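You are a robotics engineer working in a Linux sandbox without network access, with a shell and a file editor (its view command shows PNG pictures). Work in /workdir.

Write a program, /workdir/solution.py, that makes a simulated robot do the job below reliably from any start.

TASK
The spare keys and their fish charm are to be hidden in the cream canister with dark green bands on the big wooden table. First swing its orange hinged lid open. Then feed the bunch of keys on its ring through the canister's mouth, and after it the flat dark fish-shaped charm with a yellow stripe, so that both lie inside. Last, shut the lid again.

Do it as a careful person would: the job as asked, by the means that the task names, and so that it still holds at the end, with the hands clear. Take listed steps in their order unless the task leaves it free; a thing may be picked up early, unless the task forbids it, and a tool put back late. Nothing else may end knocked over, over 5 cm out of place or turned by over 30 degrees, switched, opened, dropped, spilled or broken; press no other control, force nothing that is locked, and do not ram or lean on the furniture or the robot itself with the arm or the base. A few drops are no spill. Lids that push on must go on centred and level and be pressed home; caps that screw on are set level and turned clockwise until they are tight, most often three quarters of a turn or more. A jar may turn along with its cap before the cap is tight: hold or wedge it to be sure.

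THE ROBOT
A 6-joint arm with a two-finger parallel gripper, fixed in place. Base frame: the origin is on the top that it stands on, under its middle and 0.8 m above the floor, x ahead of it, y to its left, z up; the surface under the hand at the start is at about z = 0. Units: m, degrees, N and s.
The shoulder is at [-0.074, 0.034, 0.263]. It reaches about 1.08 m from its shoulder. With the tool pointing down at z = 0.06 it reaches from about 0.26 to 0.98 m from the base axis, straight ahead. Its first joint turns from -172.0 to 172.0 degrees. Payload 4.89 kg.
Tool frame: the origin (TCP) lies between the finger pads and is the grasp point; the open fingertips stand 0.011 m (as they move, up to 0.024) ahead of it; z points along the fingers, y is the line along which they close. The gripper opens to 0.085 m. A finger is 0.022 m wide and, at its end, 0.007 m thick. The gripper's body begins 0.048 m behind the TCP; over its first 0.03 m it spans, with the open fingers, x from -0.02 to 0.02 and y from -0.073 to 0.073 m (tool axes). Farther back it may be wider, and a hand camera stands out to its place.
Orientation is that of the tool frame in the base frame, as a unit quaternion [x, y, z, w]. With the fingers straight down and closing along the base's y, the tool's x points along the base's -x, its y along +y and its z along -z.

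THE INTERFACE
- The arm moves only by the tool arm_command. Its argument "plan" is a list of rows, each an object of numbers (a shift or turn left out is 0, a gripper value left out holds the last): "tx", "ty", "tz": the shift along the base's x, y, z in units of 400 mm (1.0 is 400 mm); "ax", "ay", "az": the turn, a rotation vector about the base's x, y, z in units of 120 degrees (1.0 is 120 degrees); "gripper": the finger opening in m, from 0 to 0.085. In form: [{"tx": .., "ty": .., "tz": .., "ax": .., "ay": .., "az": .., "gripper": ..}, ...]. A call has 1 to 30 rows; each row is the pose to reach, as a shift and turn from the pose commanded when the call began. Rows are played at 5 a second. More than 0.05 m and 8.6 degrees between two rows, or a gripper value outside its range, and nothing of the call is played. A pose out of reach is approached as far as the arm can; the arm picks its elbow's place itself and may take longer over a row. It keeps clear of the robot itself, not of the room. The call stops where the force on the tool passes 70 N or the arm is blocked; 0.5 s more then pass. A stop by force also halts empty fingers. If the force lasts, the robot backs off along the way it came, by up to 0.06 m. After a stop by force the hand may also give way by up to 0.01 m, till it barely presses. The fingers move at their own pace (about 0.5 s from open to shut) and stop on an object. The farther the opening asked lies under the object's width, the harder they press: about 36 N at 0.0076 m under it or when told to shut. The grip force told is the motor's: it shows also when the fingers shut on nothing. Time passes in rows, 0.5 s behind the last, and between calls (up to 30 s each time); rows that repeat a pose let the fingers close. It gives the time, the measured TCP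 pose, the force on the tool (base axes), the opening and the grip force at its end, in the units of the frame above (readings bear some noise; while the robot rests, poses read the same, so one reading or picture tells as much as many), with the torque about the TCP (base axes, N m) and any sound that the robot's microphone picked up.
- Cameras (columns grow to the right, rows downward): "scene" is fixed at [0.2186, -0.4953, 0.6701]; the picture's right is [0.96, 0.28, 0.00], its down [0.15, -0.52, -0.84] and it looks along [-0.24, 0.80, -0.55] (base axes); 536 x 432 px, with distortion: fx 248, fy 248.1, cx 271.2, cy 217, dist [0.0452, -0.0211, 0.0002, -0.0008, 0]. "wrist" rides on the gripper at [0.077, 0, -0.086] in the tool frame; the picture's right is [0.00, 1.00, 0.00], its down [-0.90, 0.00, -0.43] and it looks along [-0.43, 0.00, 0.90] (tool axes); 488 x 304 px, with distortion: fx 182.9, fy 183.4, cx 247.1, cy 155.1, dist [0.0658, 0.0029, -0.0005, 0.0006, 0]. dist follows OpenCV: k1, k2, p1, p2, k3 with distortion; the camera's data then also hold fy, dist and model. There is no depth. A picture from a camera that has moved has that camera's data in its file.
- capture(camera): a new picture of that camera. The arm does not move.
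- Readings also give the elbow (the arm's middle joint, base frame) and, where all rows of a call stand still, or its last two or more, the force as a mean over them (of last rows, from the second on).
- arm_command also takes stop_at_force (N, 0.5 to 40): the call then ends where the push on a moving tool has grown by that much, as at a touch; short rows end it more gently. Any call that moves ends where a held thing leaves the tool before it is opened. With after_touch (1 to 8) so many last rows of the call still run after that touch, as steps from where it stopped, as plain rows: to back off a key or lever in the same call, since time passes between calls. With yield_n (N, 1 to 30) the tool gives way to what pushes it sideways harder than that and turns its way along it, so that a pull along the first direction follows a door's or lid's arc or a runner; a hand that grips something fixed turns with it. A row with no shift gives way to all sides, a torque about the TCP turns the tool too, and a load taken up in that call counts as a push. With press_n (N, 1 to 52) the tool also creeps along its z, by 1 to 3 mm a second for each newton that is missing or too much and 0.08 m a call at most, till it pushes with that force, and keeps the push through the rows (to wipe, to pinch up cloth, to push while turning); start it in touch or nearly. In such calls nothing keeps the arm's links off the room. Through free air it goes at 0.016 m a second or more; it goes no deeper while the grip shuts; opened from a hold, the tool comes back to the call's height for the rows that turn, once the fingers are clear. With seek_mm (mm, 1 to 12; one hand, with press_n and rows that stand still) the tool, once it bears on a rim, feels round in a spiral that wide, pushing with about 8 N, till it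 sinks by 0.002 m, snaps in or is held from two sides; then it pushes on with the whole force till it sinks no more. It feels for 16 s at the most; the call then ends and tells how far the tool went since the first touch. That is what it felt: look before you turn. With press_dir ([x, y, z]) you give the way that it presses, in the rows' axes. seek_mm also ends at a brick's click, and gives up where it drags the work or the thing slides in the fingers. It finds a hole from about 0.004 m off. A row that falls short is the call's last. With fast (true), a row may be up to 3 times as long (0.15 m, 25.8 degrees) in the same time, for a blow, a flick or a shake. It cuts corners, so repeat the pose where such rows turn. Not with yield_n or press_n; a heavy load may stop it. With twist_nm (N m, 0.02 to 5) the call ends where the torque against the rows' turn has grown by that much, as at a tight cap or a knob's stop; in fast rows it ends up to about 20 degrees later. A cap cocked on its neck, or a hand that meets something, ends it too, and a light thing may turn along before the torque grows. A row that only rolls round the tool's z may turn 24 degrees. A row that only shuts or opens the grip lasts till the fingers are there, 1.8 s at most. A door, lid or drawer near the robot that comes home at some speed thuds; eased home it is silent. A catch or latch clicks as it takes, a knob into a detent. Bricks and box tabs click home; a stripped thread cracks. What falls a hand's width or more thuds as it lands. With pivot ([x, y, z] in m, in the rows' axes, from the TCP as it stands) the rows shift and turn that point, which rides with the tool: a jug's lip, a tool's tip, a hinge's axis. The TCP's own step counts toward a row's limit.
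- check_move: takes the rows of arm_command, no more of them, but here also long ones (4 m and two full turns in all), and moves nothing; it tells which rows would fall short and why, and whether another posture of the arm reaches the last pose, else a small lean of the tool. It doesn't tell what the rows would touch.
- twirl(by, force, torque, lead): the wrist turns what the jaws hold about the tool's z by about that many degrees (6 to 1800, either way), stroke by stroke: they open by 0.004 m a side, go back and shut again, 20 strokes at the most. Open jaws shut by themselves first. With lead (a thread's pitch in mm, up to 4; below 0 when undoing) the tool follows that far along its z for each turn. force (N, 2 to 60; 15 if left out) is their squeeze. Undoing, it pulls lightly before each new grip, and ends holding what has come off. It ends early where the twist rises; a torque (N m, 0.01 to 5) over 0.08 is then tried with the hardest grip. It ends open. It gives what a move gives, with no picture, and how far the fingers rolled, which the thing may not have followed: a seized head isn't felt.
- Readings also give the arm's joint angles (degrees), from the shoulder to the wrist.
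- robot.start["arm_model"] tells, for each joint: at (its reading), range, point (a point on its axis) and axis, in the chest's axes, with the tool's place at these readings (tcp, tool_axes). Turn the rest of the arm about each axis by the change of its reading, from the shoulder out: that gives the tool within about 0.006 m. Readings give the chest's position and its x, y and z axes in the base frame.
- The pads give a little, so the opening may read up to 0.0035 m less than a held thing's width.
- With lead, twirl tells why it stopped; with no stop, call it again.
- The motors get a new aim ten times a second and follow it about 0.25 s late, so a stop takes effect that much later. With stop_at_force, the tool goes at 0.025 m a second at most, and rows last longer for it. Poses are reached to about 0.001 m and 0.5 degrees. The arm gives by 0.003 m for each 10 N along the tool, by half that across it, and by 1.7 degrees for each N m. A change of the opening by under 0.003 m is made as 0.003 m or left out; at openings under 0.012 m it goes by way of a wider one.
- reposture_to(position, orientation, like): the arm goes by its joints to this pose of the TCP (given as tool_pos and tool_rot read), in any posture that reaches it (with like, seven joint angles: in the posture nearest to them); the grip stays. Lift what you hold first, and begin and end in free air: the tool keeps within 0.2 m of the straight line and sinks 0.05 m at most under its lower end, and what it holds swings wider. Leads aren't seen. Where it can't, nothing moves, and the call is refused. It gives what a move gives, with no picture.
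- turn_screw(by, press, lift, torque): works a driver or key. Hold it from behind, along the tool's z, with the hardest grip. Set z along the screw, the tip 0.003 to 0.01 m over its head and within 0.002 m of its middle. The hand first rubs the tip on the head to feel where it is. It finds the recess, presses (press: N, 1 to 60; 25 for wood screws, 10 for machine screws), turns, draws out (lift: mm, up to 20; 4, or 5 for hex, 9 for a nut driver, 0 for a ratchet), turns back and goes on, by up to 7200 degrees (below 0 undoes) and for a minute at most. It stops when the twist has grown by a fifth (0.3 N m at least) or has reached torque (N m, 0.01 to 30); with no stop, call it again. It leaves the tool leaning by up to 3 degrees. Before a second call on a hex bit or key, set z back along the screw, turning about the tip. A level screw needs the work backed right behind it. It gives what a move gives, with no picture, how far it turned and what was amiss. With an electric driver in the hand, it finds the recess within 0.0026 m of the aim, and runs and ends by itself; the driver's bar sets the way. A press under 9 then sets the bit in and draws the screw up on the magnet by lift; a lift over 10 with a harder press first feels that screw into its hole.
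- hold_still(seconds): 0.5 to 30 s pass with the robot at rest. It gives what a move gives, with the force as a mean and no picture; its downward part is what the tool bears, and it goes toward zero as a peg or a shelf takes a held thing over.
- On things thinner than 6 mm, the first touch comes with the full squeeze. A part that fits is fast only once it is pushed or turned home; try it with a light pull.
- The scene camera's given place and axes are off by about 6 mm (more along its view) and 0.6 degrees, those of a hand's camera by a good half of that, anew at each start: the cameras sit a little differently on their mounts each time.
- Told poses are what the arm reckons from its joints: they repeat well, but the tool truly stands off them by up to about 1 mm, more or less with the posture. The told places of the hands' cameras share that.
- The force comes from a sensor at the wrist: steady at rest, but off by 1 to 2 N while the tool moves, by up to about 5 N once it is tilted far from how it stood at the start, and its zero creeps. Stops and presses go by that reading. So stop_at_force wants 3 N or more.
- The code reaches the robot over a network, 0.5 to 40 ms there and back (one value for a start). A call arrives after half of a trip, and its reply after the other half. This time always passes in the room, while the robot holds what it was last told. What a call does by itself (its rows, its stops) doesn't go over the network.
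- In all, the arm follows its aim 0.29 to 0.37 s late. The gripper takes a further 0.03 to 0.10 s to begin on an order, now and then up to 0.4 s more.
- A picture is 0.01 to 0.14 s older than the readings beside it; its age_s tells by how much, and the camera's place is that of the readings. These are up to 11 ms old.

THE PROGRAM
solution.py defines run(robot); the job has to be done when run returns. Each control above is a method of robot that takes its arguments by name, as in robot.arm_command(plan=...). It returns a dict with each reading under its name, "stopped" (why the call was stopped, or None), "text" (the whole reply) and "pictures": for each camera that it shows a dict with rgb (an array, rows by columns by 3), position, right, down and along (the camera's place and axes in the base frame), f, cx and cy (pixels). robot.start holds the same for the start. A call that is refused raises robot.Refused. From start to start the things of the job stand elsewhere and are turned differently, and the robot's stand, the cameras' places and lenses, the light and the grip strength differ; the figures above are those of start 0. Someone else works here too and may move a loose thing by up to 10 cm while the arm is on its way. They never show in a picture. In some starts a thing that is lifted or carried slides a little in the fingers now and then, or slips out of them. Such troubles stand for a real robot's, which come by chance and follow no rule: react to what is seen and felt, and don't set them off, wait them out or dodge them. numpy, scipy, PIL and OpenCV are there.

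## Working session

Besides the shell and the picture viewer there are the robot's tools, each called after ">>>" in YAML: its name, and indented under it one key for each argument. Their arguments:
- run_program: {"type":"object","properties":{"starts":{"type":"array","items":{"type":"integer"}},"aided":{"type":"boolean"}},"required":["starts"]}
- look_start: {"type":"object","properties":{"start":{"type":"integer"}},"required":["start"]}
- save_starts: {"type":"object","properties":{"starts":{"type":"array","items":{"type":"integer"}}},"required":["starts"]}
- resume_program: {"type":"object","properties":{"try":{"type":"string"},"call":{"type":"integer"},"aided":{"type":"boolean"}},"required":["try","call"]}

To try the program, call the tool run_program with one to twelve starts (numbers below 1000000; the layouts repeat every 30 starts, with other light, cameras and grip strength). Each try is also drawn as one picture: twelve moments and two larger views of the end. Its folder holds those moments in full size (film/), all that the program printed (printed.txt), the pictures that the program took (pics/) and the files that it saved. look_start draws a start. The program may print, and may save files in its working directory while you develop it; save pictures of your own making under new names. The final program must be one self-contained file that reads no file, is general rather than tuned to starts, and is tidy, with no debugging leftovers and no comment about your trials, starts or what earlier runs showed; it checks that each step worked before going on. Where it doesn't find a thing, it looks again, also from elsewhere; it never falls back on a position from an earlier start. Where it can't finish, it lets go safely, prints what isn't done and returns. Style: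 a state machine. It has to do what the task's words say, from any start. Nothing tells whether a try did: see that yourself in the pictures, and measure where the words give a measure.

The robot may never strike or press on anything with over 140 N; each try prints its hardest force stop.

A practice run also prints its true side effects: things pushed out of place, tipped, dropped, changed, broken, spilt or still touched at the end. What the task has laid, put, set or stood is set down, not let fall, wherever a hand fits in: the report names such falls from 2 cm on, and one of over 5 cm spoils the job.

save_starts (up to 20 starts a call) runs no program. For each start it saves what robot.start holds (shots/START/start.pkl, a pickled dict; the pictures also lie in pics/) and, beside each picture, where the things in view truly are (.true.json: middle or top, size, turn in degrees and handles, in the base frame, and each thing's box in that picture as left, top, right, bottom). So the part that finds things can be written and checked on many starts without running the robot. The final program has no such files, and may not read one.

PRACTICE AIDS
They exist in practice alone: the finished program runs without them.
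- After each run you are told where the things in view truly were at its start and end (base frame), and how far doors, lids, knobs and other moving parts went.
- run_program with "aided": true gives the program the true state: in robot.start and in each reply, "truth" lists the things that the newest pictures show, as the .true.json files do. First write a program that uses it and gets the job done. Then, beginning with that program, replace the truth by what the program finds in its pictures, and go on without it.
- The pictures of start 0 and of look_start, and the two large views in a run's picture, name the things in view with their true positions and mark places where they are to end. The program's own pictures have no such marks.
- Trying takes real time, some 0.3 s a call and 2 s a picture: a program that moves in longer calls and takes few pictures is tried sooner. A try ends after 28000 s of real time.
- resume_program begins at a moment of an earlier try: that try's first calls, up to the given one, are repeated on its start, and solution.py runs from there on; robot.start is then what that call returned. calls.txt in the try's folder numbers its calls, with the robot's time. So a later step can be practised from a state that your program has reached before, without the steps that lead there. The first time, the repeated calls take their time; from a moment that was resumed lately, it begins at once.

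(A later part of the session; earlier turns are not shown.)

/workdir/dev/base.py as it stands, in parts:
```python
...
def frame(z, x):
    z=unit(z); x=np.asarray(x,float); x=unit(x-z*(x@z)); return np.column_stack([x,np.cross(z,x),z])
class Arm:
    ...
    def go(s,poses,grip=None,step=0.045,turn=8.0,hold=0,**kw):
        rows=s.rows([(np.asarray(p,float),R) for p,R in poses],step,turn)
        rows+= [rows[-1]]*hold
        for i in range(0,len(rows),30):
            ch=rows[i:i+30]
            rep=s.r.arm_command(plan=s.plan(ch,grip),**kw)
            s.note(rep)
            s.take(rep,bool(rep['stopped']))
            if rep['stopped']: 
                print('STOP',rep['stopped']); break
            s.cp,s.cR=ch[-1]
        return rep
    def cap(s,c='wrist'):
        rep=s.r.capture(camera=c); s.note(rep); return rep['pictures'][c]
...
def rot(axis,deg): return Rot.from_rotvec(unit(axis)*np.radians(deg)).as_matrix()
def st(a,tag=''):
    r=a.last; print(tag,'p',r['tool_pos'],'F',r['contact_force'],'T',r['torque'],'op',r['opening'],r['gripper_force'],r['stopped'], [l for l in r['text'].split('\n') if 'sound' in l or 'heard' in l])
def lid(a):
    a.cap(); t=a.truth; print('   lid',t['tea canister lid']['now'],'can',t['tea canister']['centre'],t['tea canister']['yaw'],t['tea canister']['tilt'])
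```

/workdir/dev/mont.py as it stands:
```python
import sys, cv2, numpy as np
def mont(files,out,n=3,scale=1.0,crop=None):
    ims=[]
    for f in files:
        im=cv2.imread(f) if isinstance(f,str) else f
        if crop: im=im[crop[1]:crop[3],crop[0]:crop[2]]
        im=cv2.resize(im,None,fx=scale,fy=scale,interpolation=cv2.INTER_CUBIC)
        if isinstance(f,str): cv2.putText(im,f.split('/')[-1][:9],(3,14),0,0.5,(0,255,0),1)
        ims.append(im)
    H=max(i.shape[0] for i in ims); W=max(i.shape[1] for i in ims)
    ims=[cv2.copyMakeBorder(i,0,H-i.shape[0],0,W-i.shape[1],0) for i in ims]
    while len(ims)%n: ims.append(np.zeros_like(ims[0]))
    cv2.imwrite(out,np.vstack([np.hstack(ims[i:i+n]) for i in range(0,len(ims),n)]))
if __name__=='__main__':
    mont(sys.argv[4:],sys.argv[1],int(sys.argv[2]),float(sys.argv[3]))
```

View /workdir/pics/a.png

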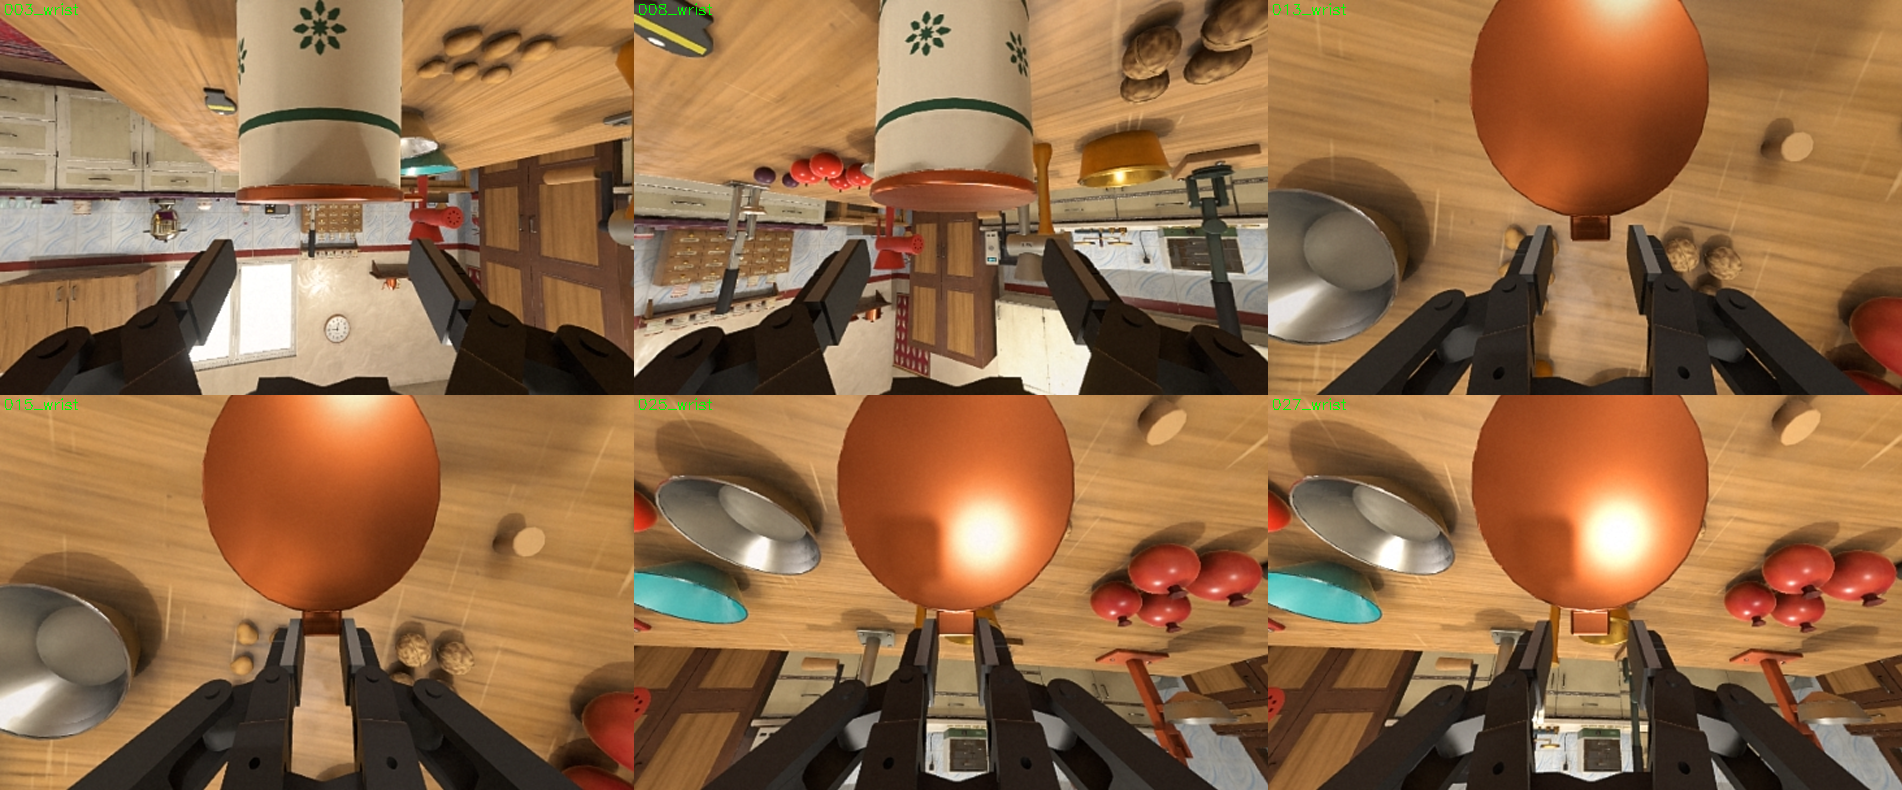

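```bash
cd /workdir; cat dev/base.py > solution.py; cat >> solution.py <<'E'
def run(robot):
    a=Arm(robot); a.cap('scene'); a.cap(); T=dict(a.truth)
    c=np.array(T['tea canister']['centre']); k=np.array(T['bunch of keys']['centre']); f=np.array(T['fish magnet']['centre'])
    yaw=np.radians(T['tea canister']['yaw']-90); u=np.array([np.cos(yaw),np.sin(yaw),0]); up=np.array([0,0,1.]); ax=np.cross(u,up)
    c0=np.r_[c[:2],0.134]; piv=c0-0.054*u; piv[2]=0.131
    a.go([(a.cp-a.cR[:,2]*0.02,a.cR)])
    # second pinch along the lid
    Q=rot(ax,45); d=Q@u; tab=piv+Q@(c0+u*0.057-piv)
    R=rot(ax,-30)@frame(-up,-u)
    p=tab+d*0.002-R[:,2]*0.022
    a.go([(p-R[:,2]*0.02,R),(p,R)],step=0.02); st(a); a.cap()
    a.go([(p,R)],grip=0.017,hold=3); st(a,'grip')
    for ang in (20,40,55,60,63):
        Q=rot(ax,ang); a.go([(piv+Q@(p-piv),Q@R)],turn=4,hold=2); st(a,ang)
    a.go([(a.cp,a.cR)],grip=0.04,hold=4); st(a,'rel'); lid(a)
    a.go([(a.cp-a.cR[:,2]*0.04,a.cR)])
    R=frame(-up,[-1,0,0])
    a.go([(np.r_[c[:2]+[0.06,0],0.3],R)]); lid(a)
    a.go([(np.r_[c[:2]+[0.06,0],0.2],R)]); lid(a)
    a.go([(np.r_[c[:2]+[0.06,0],0.3],R)])
    ky=np.radians(T['bunch of keys']['yaw']); kx=np.array([np.cos(ky),np.sin(ky),0])
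    R=frame(-up,kx); g=k-kx*0.008
    a.go([(np.r_[g[:2],0.3],R),(np.r_[g[:2],0.05],R)],grip=0.06)
    a.go([(np.r_[g[:2],0.01],R)],stop_at_force=4); st(a,'touch')
    a.go([(a.cp+up*0.006,R)],hold=2); st(a,'up'); a.cap()
    a.go([(a.cp,R)],grip=0.03,hold=4); st(a,'grip'); a.cap()
    a.go([(a.cp+up*0.05,R)],step=0.02); st(a,'lift'); a.cap(); print(a.truth['bunch of keys'])
    a.go([(np.r_[g[:2],0.27],R),(np.r_[c[:2]-kx[:2]*0.008,0.27],R)]); a.cap(); a.cap('scene')
    a.go([(np.r_[c[:2]-kx[:2]*0.008,0.17],R)]); a.cap()
    a.go([(np.r_[c[:2]-kx[:2]*0.008,0.03],R)],stop_at_force=4); st(a,'in'); a.cap(); a.cap('scene'); print(a.truth['bunch of keys'])
    a.go([(a.cp+up*0.008,R)],hold=2)
    a.go([(a.cp,R)],grip=a.last['opening']+0.01,hold=4); st(a,'rel'); print(a.last['text']); a.cap()
    a.go([(np.r_[a.cp[:2],0.2],R)],step=0.02); a.go([(np.r_[c[:2]+[0.06,0],0.2],R)]); lid(a); print(a.truth['bunch of keys'])
E
```

```text
(no output)
```

>>> resume_program:
  try: "runs/005_start20"
  call: 26
  aided: true

```text
start 20: the program ran to its end; ended at 80 s after 41 calls; force stops 0; side effects: none; picture: runs/006_start20/film.png
truly, at the start (base frame, m): tea canister lid middle [0.659, 0.098, 0.134], turned to -0.0 degrees (shut 0.0, open 110.0); bunch of keys middle [0.345, 0.046, 0.003], turned 166.0 degrees; tea canister middle [0.659, 0.097, 0.065], turned -169.0 degrees; fish magnet middle [0.843, 0.0, 0.003], turned 180.0 degrees; cork middle [0.48, 0.08, 0.015], turned 180.0 degrees; walnut middle [0.5, 0.2, 0.016], turned 173.0 degrees; walnut middle [0.543, 0.2, 0.016], turned 123.0 degrees; walnut middle [0.5, 0.245, 0.015], turned 13.0 degrees; pomegranate middle [0.33, 0.229, 0.034], turned -111.0 degrees; walnut middle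 [0.543, 0.245, 0.016], turned -10.0 degrees
truly, at the end (base frame, m): tea canister lid middle [0.673, 0.024, 0.182], turned to 107.4 degrees (shut 0.0, open 110.0); bunch of keys middle [0.352, 0.064, 0.003], turned 144.0 degrees; tea canister middle [0.659, 0.095, 0.065], turned -169.0 degrees; fish magnet middle [0.843, 0.0, 0.003], turned 180.0 degrees; shelled walnut middle [0.716, 0.22, 0.006], turned 180.0 degrees; shelled walnut middle [0.68, 0.22, 0.006], turned 180.0 degrees; shelled walnut middle [0.716, 0.256, 0.006], turned 180.0 degrees; shelled walnut middle [0.68, 0.256, 0.006], turned -180.0 degrees; walnut middle [0.543, 0.2, 0.016], turned 123.0 degrees; shelled walnut middle [0.716, 0.292, 0.006], turned -180.0 degrees; shelled walnut middle [0.68, 0.292, 0.006], turned -180.0 degrees; steel catch bowl middle [0.87, 0.26, 0.023], turned 104.0 degrees; walnut middle [0.543, 0.245, 0.016], turned -10.0 degrees; cork middle [0.48, 0.08, 0.015], turned 180.0 degrees; walnut middle [0.5, 0.2, 0.016], turned 173.0 degrees; brass pestle middle [0.665, 0.38, 0.075], turned -180.0 degrees
truly, parts that move: tea canister lid turns from 0 (shut) to 110 (open) degrees: -0 at the start, -0 to 107.4 on the way, 107.4 at the end
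, -0.0051, 0.2557] F [0.3, -0.1, 0.1] T [0.05, 0.04, -0.04] op 0.0404 0.1 None []
   lid 107.2 can [0.659, 0.095, 0.065] -169.0 0
   lid 107.2 can [0.659, 0.095, 0.065] -169.0 0
   lid 107.2 can [0.659, 0.095, 0.065] -169.0 0
STOP stopped in row 1: the force on the tool changed by as much as was asked; the commanded pose now lies on the row's line, as far along as the tool got
touch p [0.3524, 0.0445, 0.0196] F [-0.3, 0.0, 5.9] T [0.01, -0.08, 0.02] op 0.0576 0.0 stopped in row 1: the force on the tool changed by as much as was asked; the commanded pose now lies on the row's line, as far along as the tool got []
up p [0.3529, 0.0443, 0.0243] F [-0.5, -0.1, 0.2] T [0.01, -0.09, -0.01] op 0.0604 0.0 None []
STOP stopped in row 5: the held thing left the tool; the commanded pose is now the measured one
grip p [0.3536, 0.0434, 0.0297] F [-0.3, -0.4, 3.8] T [0.0, -0.03, 0.0] op 0.03 0.0 stopped in row 5: the held thing left the tool; the commanded pose is now the measured one []
lift p [0.3533, 0.0436, 0.0796] F [-0.6, 0.0, 0.3] T [0.01, -0.1, -0.01] op 0.03 0.1 None []
{'name': 'bunch of keys', 'centre': [0.352, 0.064, 0.003], 'size': [0.07, 0.064, 0.007], 'yaw': 144.0, 'tilt': 0, 'foot_top_z': [0.0, 0.007]}
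STOP stopped in row 2: the force on the tool changed by as much as was asked; the commanded pose now lies on the row's line, as far along as the tool got
in p [0.6672, 0.0955, 0.11] F [-0.6, -0.7, 1.5] T [0.09, -0.07, 0.01] op 0.03 0.1 stopped in row 2: the force on the tool changed by as much as was asked; the commanded pose now lies on the row's line, as far along as the tool got []
{'name': 'bunch of keys', 'centre': [0.352, 0.064, 0.003], 'size': [0.07, 0.064, 0.007], 'yaw': 144.0, 'tilt': 0, 'foot_top_z': [0.0, 0.007]}
rel p [0.6667, 0.0952, 0.1179] F [-0.1, -0.2, 0.0] T [0.03, -0.03, 0.01] op 0.04 0.0 None []
t: 77.0
tool_pos: [0.6667, 0.0952, 0.1179]
tool_rot: [0.118, 0.993, -0.002, -0.001]
contact_force: [-0.1, -0.2, 0.0]
mean force: [-0.28, -0.03, 0.0]
torque: [0.03, -0.03, 0.01]
opening: 0.04
gripper_force: 0.0
joint angles: [-3.6, 30.4, 0.0, 103.0, 133.3, 90.2, 10.0]
elbow: [0.2751, -0.0072, 0.6299]
joints allow a turn about the tool's z of: [160.0, -180.0]
chest position: [0.0002, -0.0, 0.2631]
chest axes: [[1.0, 0.0, 0.0], [0.0, 1.0, 0.0], [0.0, 0.0, 1.0]]
   lid 107.4 can [0.659, 0.095, 0.065] -169.0 0
{'name': 'bunch of keys', 'centre': [0.352, 0.064, 0.003], 'size': [0.07, 0.064, 0.007], 'yaw': 144.0, 'tilt': 0, 'foot_top_z': [0.0, 0.007]}
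```

```bash
cd /workdir; head -12 runs/006_start20/printed.txt; ls runs/006_start20/pics/*.png | xargs -n1 basename | tr '\n' ' '; python3 dev/mont.py pics/a.png 4 1.0 $(ls runs/006_start20/pics/*.png | tail -14 | head -12)
```

```text
 p [0.6515, 0.131, 0.2319] F [-1.2, 0.5, 0.7] T [-0.07, -0.13, 0.1] op 0.04 0.0 None []
grip p [0.6516, 0.131, 0.232] F [-0.4, 0.7, 1.0] T [-0.04, -0.04, 0.08] op 0.02 18.3 None []
20 p [0.6598, 0.0919, 0.2563] F [-0.7, 0.0, -0.5] T [-0.09, -0.07, 0.02] op 0.02 18.0 None []
40 p [0.6683, 0.0467, 0.2654] F [0.3, 0.7, -0.6] T [0.01, -0.04, -0.06] op 0.02 17.9 None []
55 p [0.6754, 0.0127, 0.2623] F [0.1, -0.4, 1.7] T [0.15, 0.04, 0.0] op 0.02 17.6 None []
60 p [0.6775, 0.0014, 0.2589] F [-0.1, -0.9, 3.2] T [0.17, 0.13, 0.04] op 0.02 17.8 None []
63 p [0.6791, -0.0052, 0.2565] F [0.0, -1.0, 2.6] T [0.19, 0.11, 0.06] op 0.02 17.9 None []
rel p [0.679, -0.0051, 0.2557] F [0.3, -0.1, 0.1] T [0.05, 0.04, -0.04] op 0.0404 0.1 None []
   lid 107.2 can [0.659, 0.095, 0.065] -169.0 0
   lid 107.2 can [0.659, 0.095, 0.065] -169.0 0
   lid 107.2 can [0.659, 0.095, 0.065] -169.0 0
STOP stopped in row 1: the force on the tool changed by as much as was asked; the commanded pose now lies on the row's line, as far along as the tool got
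032_scene.png 033_scene.png 034_wrist.png 037_wrist.png 047_wrist.png 051_wrist.png 053_wrist.png 060_wrist.png 062_wrist.png 064_wrist.png 067_wrist.png 068_scene.png 070_wrist.png 072_wrist.png 073_scene.png 076_wrist.png 080_wrist.png 
```

View /workdir/pics/a.png

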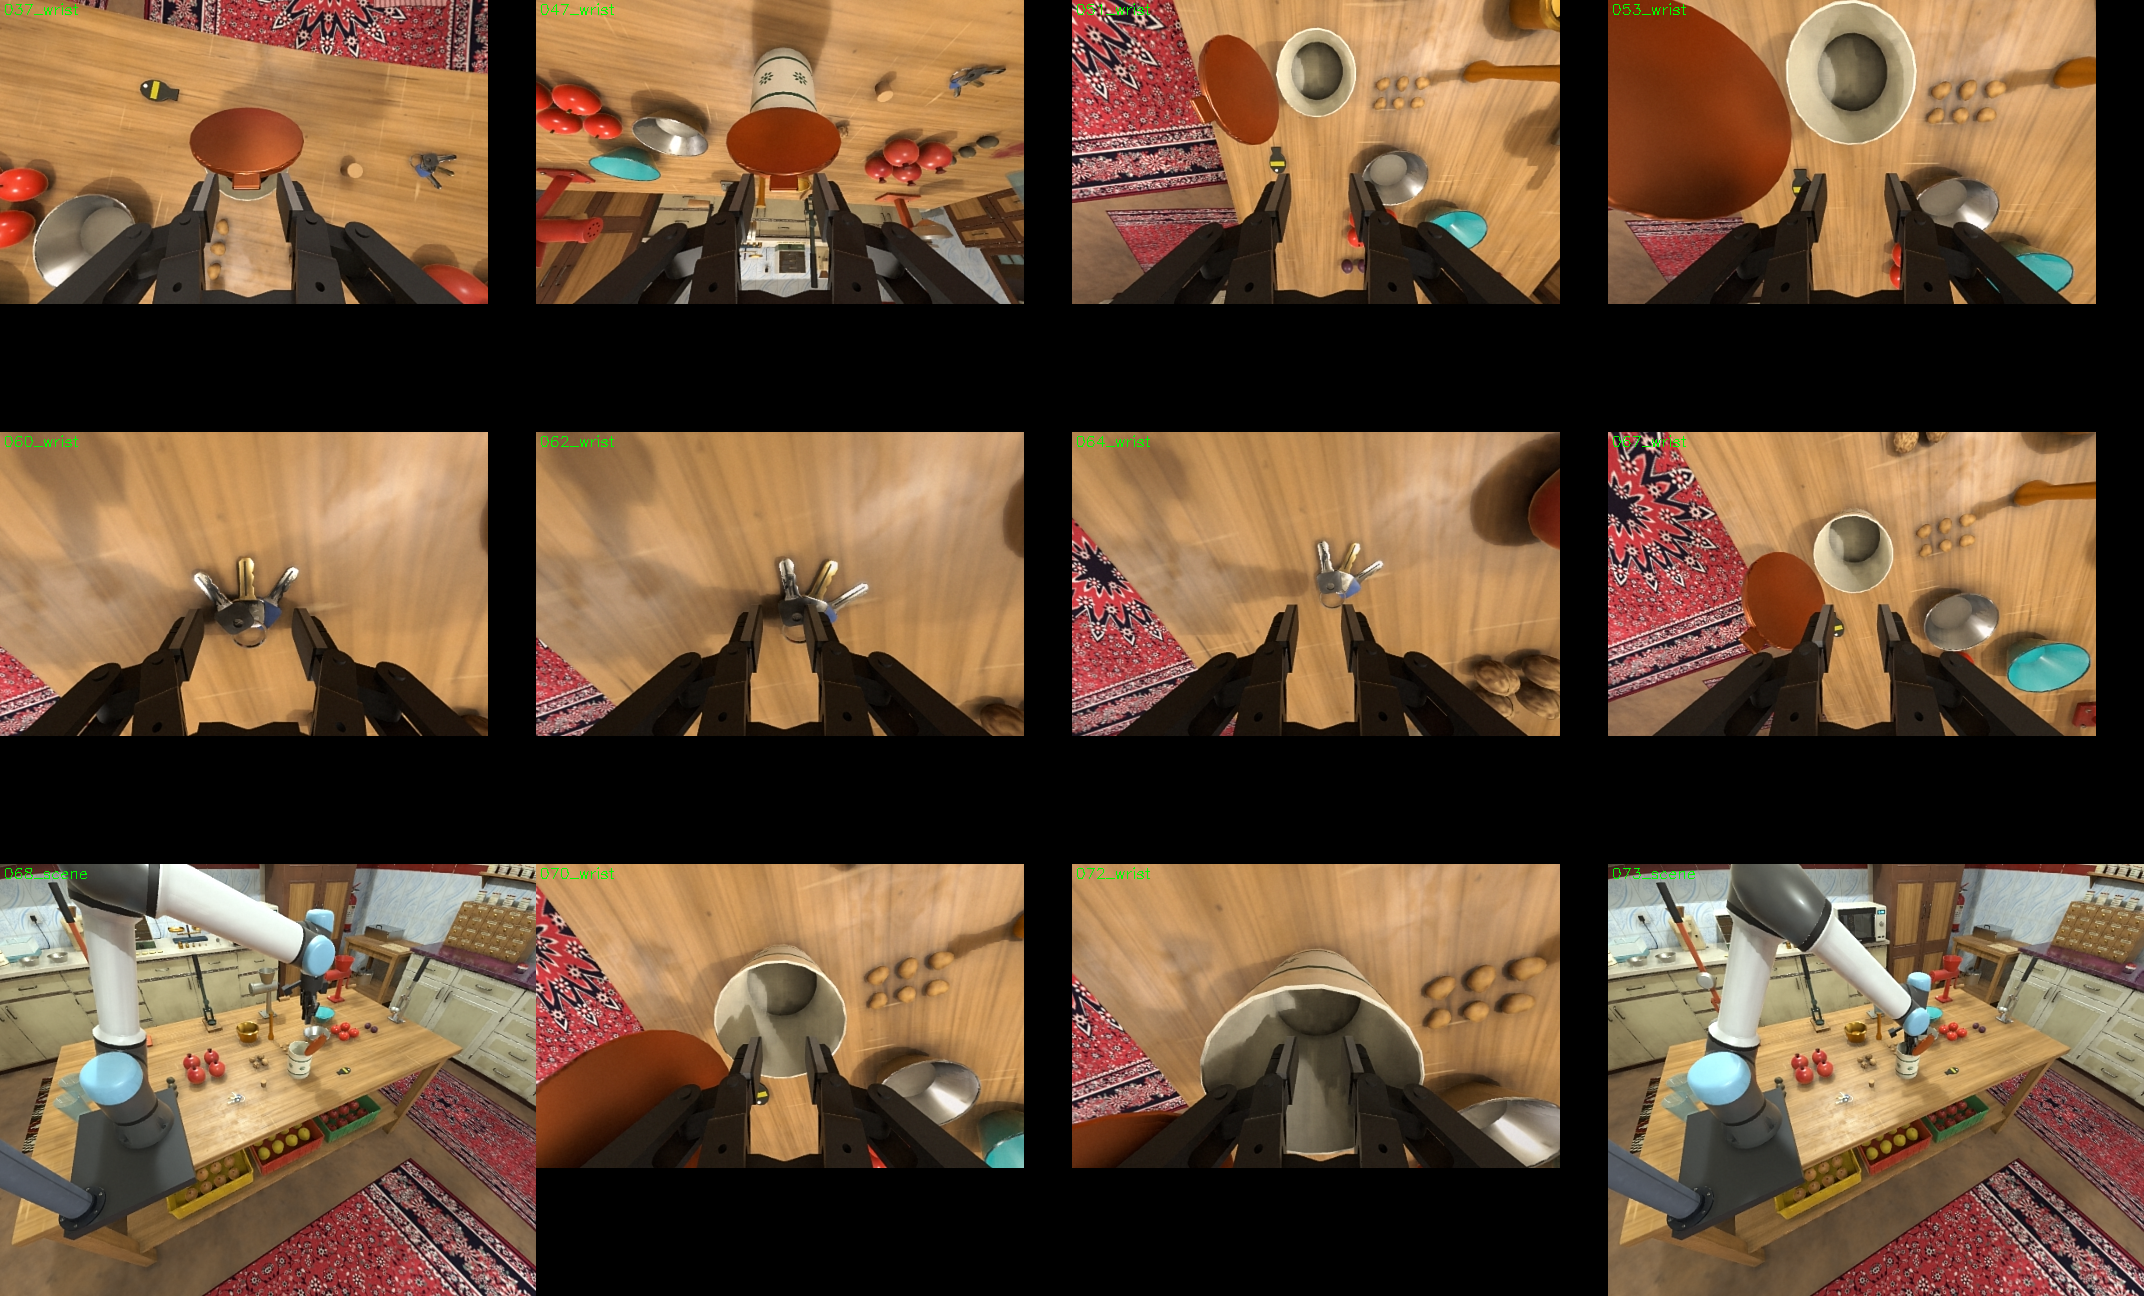

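```bash
cd /workdir; sed -n 36,48p runs/006_start20/calls.txt; cat dev/base.py > solution.py; cat >> solution.py <<'E'
def run(robot):
    a=Arm(robot); a.cap('scene'); T=dict(a.truth)
    c=np.array(T['tea canister']['centre']); k=np.array(T['bunch of keys']['centre']); f=np.array(T['fish magnet']['centre'])
    yaw=np.radians(T['tea canister']['yaw']-90); u=np.array([np.cos(yaw),np.sin(yaw),0]); up=np.array([0,0,1.]); ax=np.cross(u,up)
    Ri=frame(-up,u)
    a.go([(np.r_[a.cp[:2],0.32],a.cR),(np.r_[c[:2],0.32],Ri),(np.r_[c[:2],0.15],Ri)])
    for g in (0.055,0.045,0.035,0.026,0.015,0.0):
        a.go([(np.r_[c[:2],0.13],Ri)],grip=g,hold=3)
        a.go([(np.r_[c[:2],0.03],Ri)],stop_at_force=3); st(a,g)
    a.cap()
    a.go([(np.r_[c[:2],0.3],Ri)]); lid(a)
    ky=np.radians(T['bunch of keys']['yaw']); kx=np.array([np.cos(ky),np.sin(ky),0])
    R=frame(-up,kx); 
    # finger length against opening
    g=k+np.cross(up,kx)*0.0-kx*0.07
    a.go([(np.r_[g[:2],0.3],R),(np.r_[g[:2],0.04],R)])
    for o in (0.07,0.055,0.045,0.035,0.02,0.0):
        a.go([(np.r_[g[:2],0.032],R)],grip=o,hold=3)
        a.go([(np.r_[g[:2],0.0],R)],stop_at_force=3); st(a,o)
    g=k-kx*0.021
    a.go([(np.r_[a.cp[:2],0.05],R),(np.r_[g[:2],0.05],R)],grip=0.036)
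    a.go([(np.r_[g[:2],0.01],R)],stop_at_force=3); st(a,'touch')
    a.go([(a.p+up*0.002,R)],hold=2); st(a,'up'); a.cap()
E
sed -i "s/r\['stopped'\], \[l/bool(r['stopped']), [l/; s/print('STOP',rep\['stopped'\])/print('STOP',rep['stopped'][:60])/" dev/base.py solution.py
```

```text
36 45.2 s arm_command
37 46.4 s arm_command
38 48.3 s arm_command
39 48.3 s capture
40 49.1 s arm_command
41 52.6 s arm_command
42 52.6 s capture
43 53.9 s arm_command
44 53.9 s capture
45 55.1 s arm_command
46 58.8 s arm_command
47 61.0 s arm_command
48 62.2 s arm_command
```

>>> resume_program:
  try: "runs/006_start20"
  call: 42
  aided: true

```text
start 20: the program ran to its end; ended at 103 s after 34 calls; force stops 1, the hardest at 70 N; side effects: none; picture: runs/007_start20/film.png
truly, at the start (base frame, m): tea canister lid middle [0.659, 0.098, 0.134], turned to -0.0 degrees (shut 0.0, open 110.0); bunch of keys middle [0.345, 0.046, 0.003], turned 166.0 degrees; tea canister middle [0.659, 0.097, 0.065], turned -169.0 degrees; fish magnet middle [0.843, 0.0, 0.003], turned 180.0 degrees; cork middle [0.48, 0.08, 0.015], turned 180.0 degrees; walnut middle [0.5, 0.2, 0.016], turned 173.0 degrees; walnut middle [0.543, 0.2, 0.016], turned 123.0 degrees; walnut middle [0.5, 0.245, 0.015], turned 13.0 degrees; pomegranate middle [0.33, 0.229, 0.034], turned -111.0 degrees; walnut middle [0.543, 0.245, 0.016], turned -10.0 degrees
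truly, at the end (base frame, m): tea canister lid middle [0.672, 0.024, 0.182], turned to 108.2 degrees (shut 0.0, open 110.0); bunch of keys middle [0.345, 0.046, 0.003], turned 166.0 degrees; tea canister middle [0.659, 0.095, 0.065], turned -169.0 degrees; fish magnet middle [0.843, 0.0, 0.003], turned 180.0 degrees; cork middle [0.48, 0.08, 0.015], turned 180.0 degrees; pomegranate middle [0.33, 0.229, 0.034], turned -111.0 degrees; walnut middle [0.5, 0.2, 0.016], turned 173.0 degrees; walnut middle [0.543, 0.2, 0.016], turned 123.0 degrees; walnut middle [0.5, 0.245, 0.015], turned 13.0 degrees; walnut middle [0.543, 0.245, 0.016], turned -10.0 degrees; dried lime middle [0.14, 0.225, 0.015], turned 23.0 degrees; dried lime middle [0.14, 0.27, 0.015], turned -118.0 degrees; brass mortar middle [0.56, 0.44, 0.031], turned -180.0 degrees
truly, parts that move: tea canister lid turns from 0 (shut) to 110 (open) degrees: -0 at the start, -0 to 108.2 on the way, 108.2 at the end
STOP stopped in row 1: the force on the tool changed by as much a
0.055 p [0.66, 0.0942, 0.1108] F [-0.9, -0.2, 1.0] T [-0.01, -0.14, 0.01] op 0.0552 0.1 True []
STOP stopped in row 1: the force on the tool changed by as much a
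0.045 p [0.6589, 0.0957, 0.1103] F [0.4, -0.5, 1.4] T [0.06, 0.04, 0.0] op 0.0452 0.1 True []
STOP stopped in row 1: the force on the tool changed by as much a
0.035 p [0.6583, 0.0949, 0.1092] F [0.4, -0.2, 1.5] T [0.02, -0.02, 0.01] op 0.0352 0.0 True []
STOP stopped in row 1: the force on the tool changed by as much a
0.026 p [0.6596, 0.0947, 0.1084] F [-0.7, -0.1, 1.0] T [0.01, -0.1, 0.0] op 0.026 0.0 True []
STOP stopped in row 2: the force on the tool changed by as much a
0.015 p [0.6587, 0.0949, 0.1017] F [-0.8, -0.2, 0.6] T [-0.04, -0.1, -0.02] op 0.0152 0.0 True []
STOP stopped in row 2: the force on the tool changed by as much a
0.0 p [0.6594, 0.0951, 0.0926] F [0.0, -0.8, 1.0] T [0.08, -0.01, 0.01] op 0.0 32.3 True []
   lid 108.2 can [0.659, 0.095, 0.065] -169.0 0
STOP stopped in row 1: the force on the tool changed by as much a
0.07 p [0.4125, 0.0295, 0.0162] F [-0.3, 0.4, 2.3] T [-0.01, -0.06, 0.02] op 0.0704 0.2 True []
STOP stopped in row 1: the force on the tool changed by as much a
0.055 p [0.4132, 0.0293, 0.0204] F [0.1, -0.8, 4.3] T [0.09, -0.04, -0.02] op 0.0524 0.6 True []
STOP stopped in row 1: the force on the tool changed by as much a
0.045 p [0.4126, 0.0286, 0.0217] F [-0.9, 0.0, 4.9] T [0.04, -0.01, -0.02] op 0.0448 0.0 True []
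STOP stopped in row 1: the force on the tool changed by as much a
0.035 p [0.4129, 0.0295, 0.0231] F [-0.4, 0.5, 0.4] T [-0.08, -0.07, 0.01] op 0.0348 0.1 True []
STOP stopped in row 1: the force on the tool changed by as much a
0.02 p [0.4124, 0.0287, 0.0241] F [-0.3, 0.3, 0.7] T [-0.03, -0.04, 0.0] op 0.0196 0.0 True []
STOP stopped in row 1: the force on the tool passed its limit at 
0.0 p [0.4135, 0.0296, 0.0241] F [-0.3, 0.0, 0.6] T [0.0, -0.05, 0.01] op 0.0 0.2 True []
STOP stopped in row 1: the force on the tool changed by as much a
touch p [0.3657, 0.0405, 0.0277] F [0.0, -0.3, 2.1] T [-0.02, -0.08, 0.01] op 0.036 0.2 True []
up p [0.3658, 0.0405, 0.0297] F [-0.3, 0.1, 0.7] T [-0.01, -0.05, 0.0] op 0.036 0.0 False []
```

```bash
cd /workdir; cat dev/base.py > solution.py; cat >> solution.py <<'E'
def tiplen(o): return np.interp(o,[0,0.02,0.035,0.045,0.055,0.07,0.085],[0.0243,0.0241,0.0231,0.022,0.0203,0.0163,0.011])
def run(robot):
    a=Arm(robot); a.cap('scene'); T=dict(a.truth)
    c=np.array(T['tea canister']['centre']); k=np.array(T['bunch of keys']['centre']); f=np.array(T['fish magnet']['centre'])
    yaw=np.radians(T['tea canister']['yaw']-90); u=np.array([np.cos(yaw),np.sin(yaw),0]); up=np.array([0,0,1.]); ax=np.cross(u,up)
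    Ri=frame(-up,u)
    for name,off,w,op in (('bunch of keys',-0.008,0.045,0.06),('fish magnet',-0.004,0.039,0.055)):
        k=np.array(T[name]['centre'])
        ky=np.radians(T[name]['yaw']); kx=np.array([np.cos(ky),np.sin(ky),0])
        R=frame(-up,kx); g=k+kx*off
        a.go([(np.r_[a.cp[:2],0.3],a.cR),(np.r_[g[:2],0.3],R),(np.r_[g[:2],0.04],R)],grip=op)
        a.go([(np.r_[g[:2],tiplen(w)+0.0007],R)],step=0.005,hold=2); st(a,'down'); a.cap()
        a.go([(a.cp,R)],grip=w-0.008,hold=4); st(a,'grip'); a.cap()
        a.go([(a.cp+up*0.05,R)],step=0.01); st(a,'lift'); a.cap(); print(a.truth[name])
        t=c+u*off
        a.go([(np.r_[g[:2],0.3],R),(np.r_[t[:2],0.3],Ri)]); a.cap()
        a.go([(np.r_[t[:2],0.17],Ri)]); a.cap()
        a.go([(np.r_[t[:2],0.115],Ri)],step=0.01,hold=1); st(a,'in'); a.cap(); a.cap('scene'); print(a.truth[name])
        a.go([(a.cp,Ri)],grip=a.last['opening']+0.008,hold=4); st(a,'rel'); print(a.last['text']); a.cap()
        a.go([(np.r_[a.cp[:2],0.2],Ri)],step=0.02); a.go([(np.r_[c[:2]-u[:2]*0.06,0.3],Ri)]); lid(a); print(a.truth[name])
E
```

```text
(no output)
```

>>> resume_program:
  try: "runs/006_start20"
  call: 42
  aided: true

```text
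start 20: the program ran to its end; ended at 96 s after 39 calls; force stops 0; side effects: none; picture: runs/008_start20/film.png
truly, at the start (base frame, m): tea canister lid middle [0.659, 0.098, 0.134], turned to -0.0 degrees (shut 0.0, open 110.0); bunch of keys middle [0.345, 0.046, 0.003], turned 166.0 degrees; tea canister middle [0.659, 0.097, 0.065], turned -169.0 degrees; fish magnet middle [0.843, 0.0, 0.003], turned 180.0 degrees; cork middle [0.48, 0.08, 0.015], turned 180.0 degrees; walnut middle [0.5, 0.2, 0.016], turned 173.0 degrees; walnut middle [0.543, 0.2, 0.016], turned 123.0 degrees; walnut middle [0.5, 0.245, 0.015], turned 13.0 degrees; pomegranate middle [0.33, 0.229, 0.034], turned -111.0 degrees; walnut middle [0.543, 0.245, 0.016], turned -10.0 degrees
truly, at the end (base frame, m): tea canister lid middle [0.673, 0.024, 0.182], turned to 107.2 degrees (shut 0.0, open 110.0); bunch of keys middle [0.348, 0.052, 0.003], turned 161.0 degrees; tea canister middle [0.659, 0.095, 0.065], turned -169.0 degrees; fish magnet middle [0.66, 0.096, 0.007], turned 99.0 degrees; cork middle [0.48, 0.08, 0.015], turned 180.0 degrees; walnut middle [0.543, 0.2, 0.016], turned 123.0 degrees; walnut middle [0.5, 0.2, 0.016], turned 173.0 degrees; walnut middle [0.543, 0.245, 0.016], turned -10.0 degrees; walnut middle [0.5, 0.245, 0.015], turned 13.0 degrees; steel catch bowl middle [0.87, 0.26, 0.023], turned 104.0 degrees; brass pestle middle [0.665, 0.38, 0.075], turned -180.0 degrees
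truly, parts that move: tea canister lid turns from 0 (shut) to 110 (open) degrees: -0 at the start, -0 to 107.2 on the way, 107.2 at the end
0.052, 0.003], 'size': [0.07, 0.064, 0.007], 'yaw': 161.0, 'tilt': 0, 'foot_top_z': [0.0, 0.007]}
in p [0.6614, 0.087, 0.1149] F [-0.1, 0.2, 0.5] T [-0.02, -0.02, 0.01] op 0.0372 0.0 False []
{'name': 'bunch of keys', 'centre': [0.348, 0.052, 0.003], 'size': [0.07, 0.064, 0.007], 'yaw': 161.0, 'tilt': 0, 'foot_top_z': [0.0, 0.007]}
rel p [0.6614, 0.087, 0.1149] F [-0.3, 0.2, 0.4] T [-0.02, -0.04, 0.01] op 0.0452 0.0 False []
t: 71.1
tool_pos: [0.6614, 0.087, 0.1149]
tool_rot: [0.635, 0.773, -0.001, -0.001]
contact_force: [-0.3, 0.2, 0.4]
mean force: [-0.19, 0.2, 0.49]
torque: [-0.02, -0.04, 0.01]
opening: 0.0452
gripper_force: 0.0
joint angles: [-4.5, 30.0, 0.0, 104.3, 134.1, 90.1, 74.3]
elbow: [0.2729, -0.0099, 0.6311]
joints allow a turn about the tool's z of: [100.0, -250.0]
chest position: [0.0002, -0.0, 0.2631]
chest axes: [[1.0, 0.0, 0.0], [0.0, 1.0, 0.0], [0.0, 0.0, 1.0]]
   lid 107.2 can [0.659, 0.095, 0.065] -169.0 0
{'name': 'bunch of keys', 'centre': [0.348, 0.052, 0.003], 'size': [0.07, 0.064, 0.007], 'yaw': 161.0, 'tilt': 0, 'foot_top_z': [0.0, 0.007]}
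down p [0.8473, -0.0001, 0.0234] F [-0.1, 0.0, 0.7] T [-0.02, -0.03, 0.02] op 0.0552 0.0 False []
grip p [0.8473, -0.0001, 0.0236] F [-0.2, 0.5, 0.7] T [-0.06, -0.04, 0.0] op 0.0392 41.4 False []
lift p [0.8478, -0.0008, 0.0735] F [-0.1, 0.1, 0.0] T [-0.01, -0.01, 0.0] op 0.0392 41.8 False []
{'name': 'fish magnet', 'centre': [0.844, 0.0, 0.053], 'size': [0.069, 0.039, 0.006], 'yaw': -180.0, 'tilt': 0, 'foot_top_z': [0.05, 0.056]}
in p [0.6605, 0.0913, 0.1152] F [-0.2, -0.3, 0.7] T [0.06, -0.03, 0.0] op 0.0392 41.8 False []
{'name': 'fish magnet', 'centre': [0.659, 0.096, 0.095], 'size': [0.069, 0.039, 0.006], 'yaw': 101.0, 'tilt': 0, 'foot_top_z': [0.091, 0.098]}
rel p [0.6605, 0.0913, 0.1152] F [-0.4, -0.1, 0.7] T [0.03, -0.07, 0.02] op 0.048 0.1 False []
t: 93.2
tool_pos: [0.6605, 0.0913, 0.1152]
tool_rot: [0.633, 0.774, -0.001, -0.002]
contact_force: [-0.4, -0.1, 0.7]
mean force: [-0.3, -0.15, 0.74]
torque: [0.03, -0.07, 0.02]
opening: 0.048
gripper_force: 0.1
joint angles: [-4.1, 30.0, 0.0, 104.1, 133.9, 90.0, 74.5]
elbow: [0.273, -0.0079, 0.631]
joints allow a turn about the tool's z of: [100.0, -250.0]
chest position: [0.0002, -0.0, 0.2631]
chest axes: [[1.0, 0.0, 0.0], [0.0, 1.0, 0.0], [0.0, 0.0, 1.0]]
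   lid 107.2 can [0.659, 0.095, 0.065] -169.0 0
{'name': 'fish magnet', 'centre': [0.66, 0.096, 0.007], 'size': [0.069, 0.039, 0.006], 'yaw': 99.0, 'tilt': 0, 'foot_top_z': [0.004, 0.01]}
```

```bash
cd /workdir; head -5 runs/008_start20/printed.txt | cut -c1-200; ls runs/008_start20/pics/*.png | xargs -n1 basename | tr '\n' ' '; python3 - <<'E'
import sys,glob; sys.path.insert(0,'dev')
from mont import mont
f=sorted(glob.glob('runs/008_start20/pics/*wrist.png'))
print(len(f))
f=f[-16:]
mont([f[i] for i in (0,1,2,8,9,13,14,15)],'pics/a.png',4,1.5,(100,60,390,300))
E
```

```text
down p [0.353, 0.0439, 0.0227] F [-0.5, -0.4, 0.2] T [0.06, -0.07, 0.0] op 0.0604 0.0 False []
grip p [0.3534, 0.044, 0.0245] F [-0.5, -0.3, 7.1] T [0.2, 0.02, 0.0] op 0.0376 0.4 False []
lift p [0.3531, 0.0443, 0.0728] F [0.0, 0.0, 0.3] T [0.01, 0.0, 0.0] op 0.0372 0.0 False []
{'name': 'bunch of keys', 'centre': [0.348, 0.052, 0.003], 'size': [0.07, 0.064, 0.007], 'yaw': 161.0, 'tilt': 0, 'foot_top_z': [0.0, 0.007]}
in p [0.6614, 0.087, 0.1149] F [-0.1, 0.2, 0.5] T [-0.02, -0.02, 0.01] op 0.0372 0.0 False []
054_wrist.png 055_scene.png 059_wrist.png 061_wrist.png 063_wrist.png 066_wrist.png 068_wrist.png 070_wrist.png 071_scene.png 073_wrist.png 076_wrist.png 080_wrist.png 082_wrist.png 085_wrist.png 087_wrist.png 090_wrist.png 092_wrist.png 093_scene.png 095_wrist.png 098_wrist.png 17
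```

View /workdir/pics/a.png

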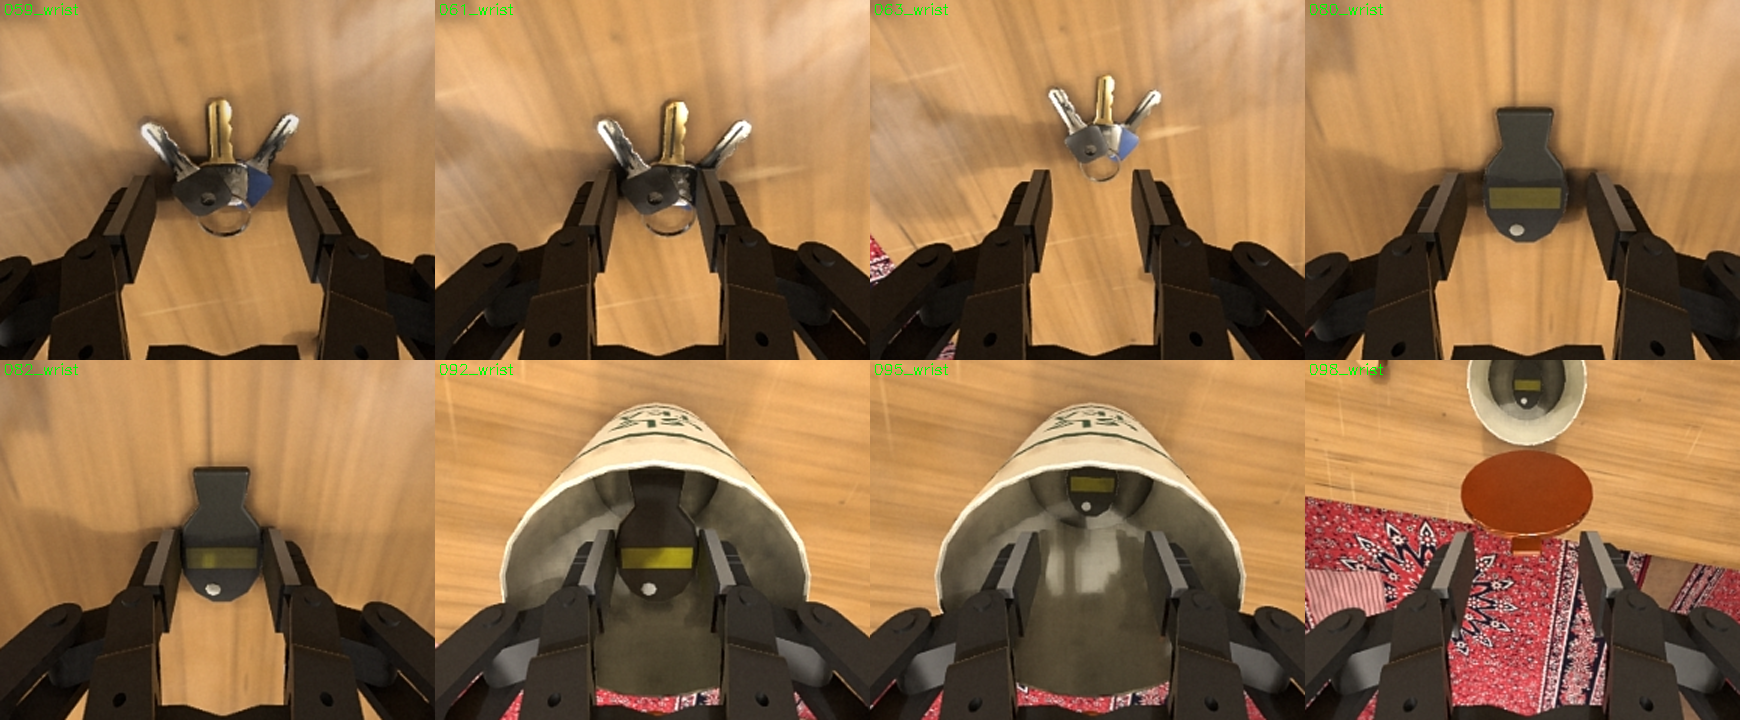

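```bash
cd /workdir; cat >> dev/base.py <<'E'
def tiplen(o): return np.interp(o,[0,0.02,0.035,0.045,0.055,0.07,0.085],[0.0243,0.0241,0.0231,0.022,0.0203,0.0163,0.011])
up=np.array([0,0,1.])
def hv(a): return np.array([np.cos(a),np.sin(a),0])
E
cat dev/base.py > solution.py; cat >> solution.py <<'E'
def run(robot):
    a=Arm(robot); name='bunch of keys'
    specs=[('heads pressed',-0.008,0,0,0.058,0.045,-0.0015),
           ('black blade',0.020,0.026,38,0.018,0.008,0.002),
           ('brass blade',0.029,0.0,0,0.018,0.008,0.0007),
           ('ring',-0.030,-0.001,0,0.036,0.025,0.0003),
           ('heads rot -25',-0.008,0,-25,0.058,0.042,-0.0005),
           ('heads rot +25',-0.008,0,25,0.058,0.042,-0.0005),
           ('heads touching',-0.008,0,0,0.055,0.045,-0.0003),
           ]
    for tag,x,y,ang,op,w,dz in specs:
        k=np.array(a.truth[name]['centre']); ky=np.radians(a.truth[name]['yaw'])
        g=k+hv(ky)*x+hv(ky+np.pi/2)*y; R=frame(-up,hv(ky+np.radians(ang)))
        print('==',tag)
        a.go([(np.r_[g[:2],0.08],R),(np.r_[g[:2],0.036],R)],grip=op)
        a.go([(np.r_[g[:2],tiplen(w)+dz],R)],step=0.003,hold=2); st(a,'down')
        a.go([(a.cp,R)],grip=max(w-0.012,0),hold=4); st(a,'grip'); a.cap()
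        z=a.cp[2]
        a.go([(a.cp+up*0.05,R)],step=0.01)
        p=a.cp.copy(); a.go([(p+[0.04,0,0],R),(p,R),(p+[0,0.04,0],R),(p,R)]); st(a,'lift'); a.cap(); print({q:a.truth[name][q] for q in('centre','yaw','tilt')})
        a.go([(np.r_[p[:2],z+0.003],R)],step=0.01); a.go([(a.cp,R)],grip=op,hold=2); a.go([(a.cp+up*0.05,R)]); a.cap()
E
```

```text
(no output)
```

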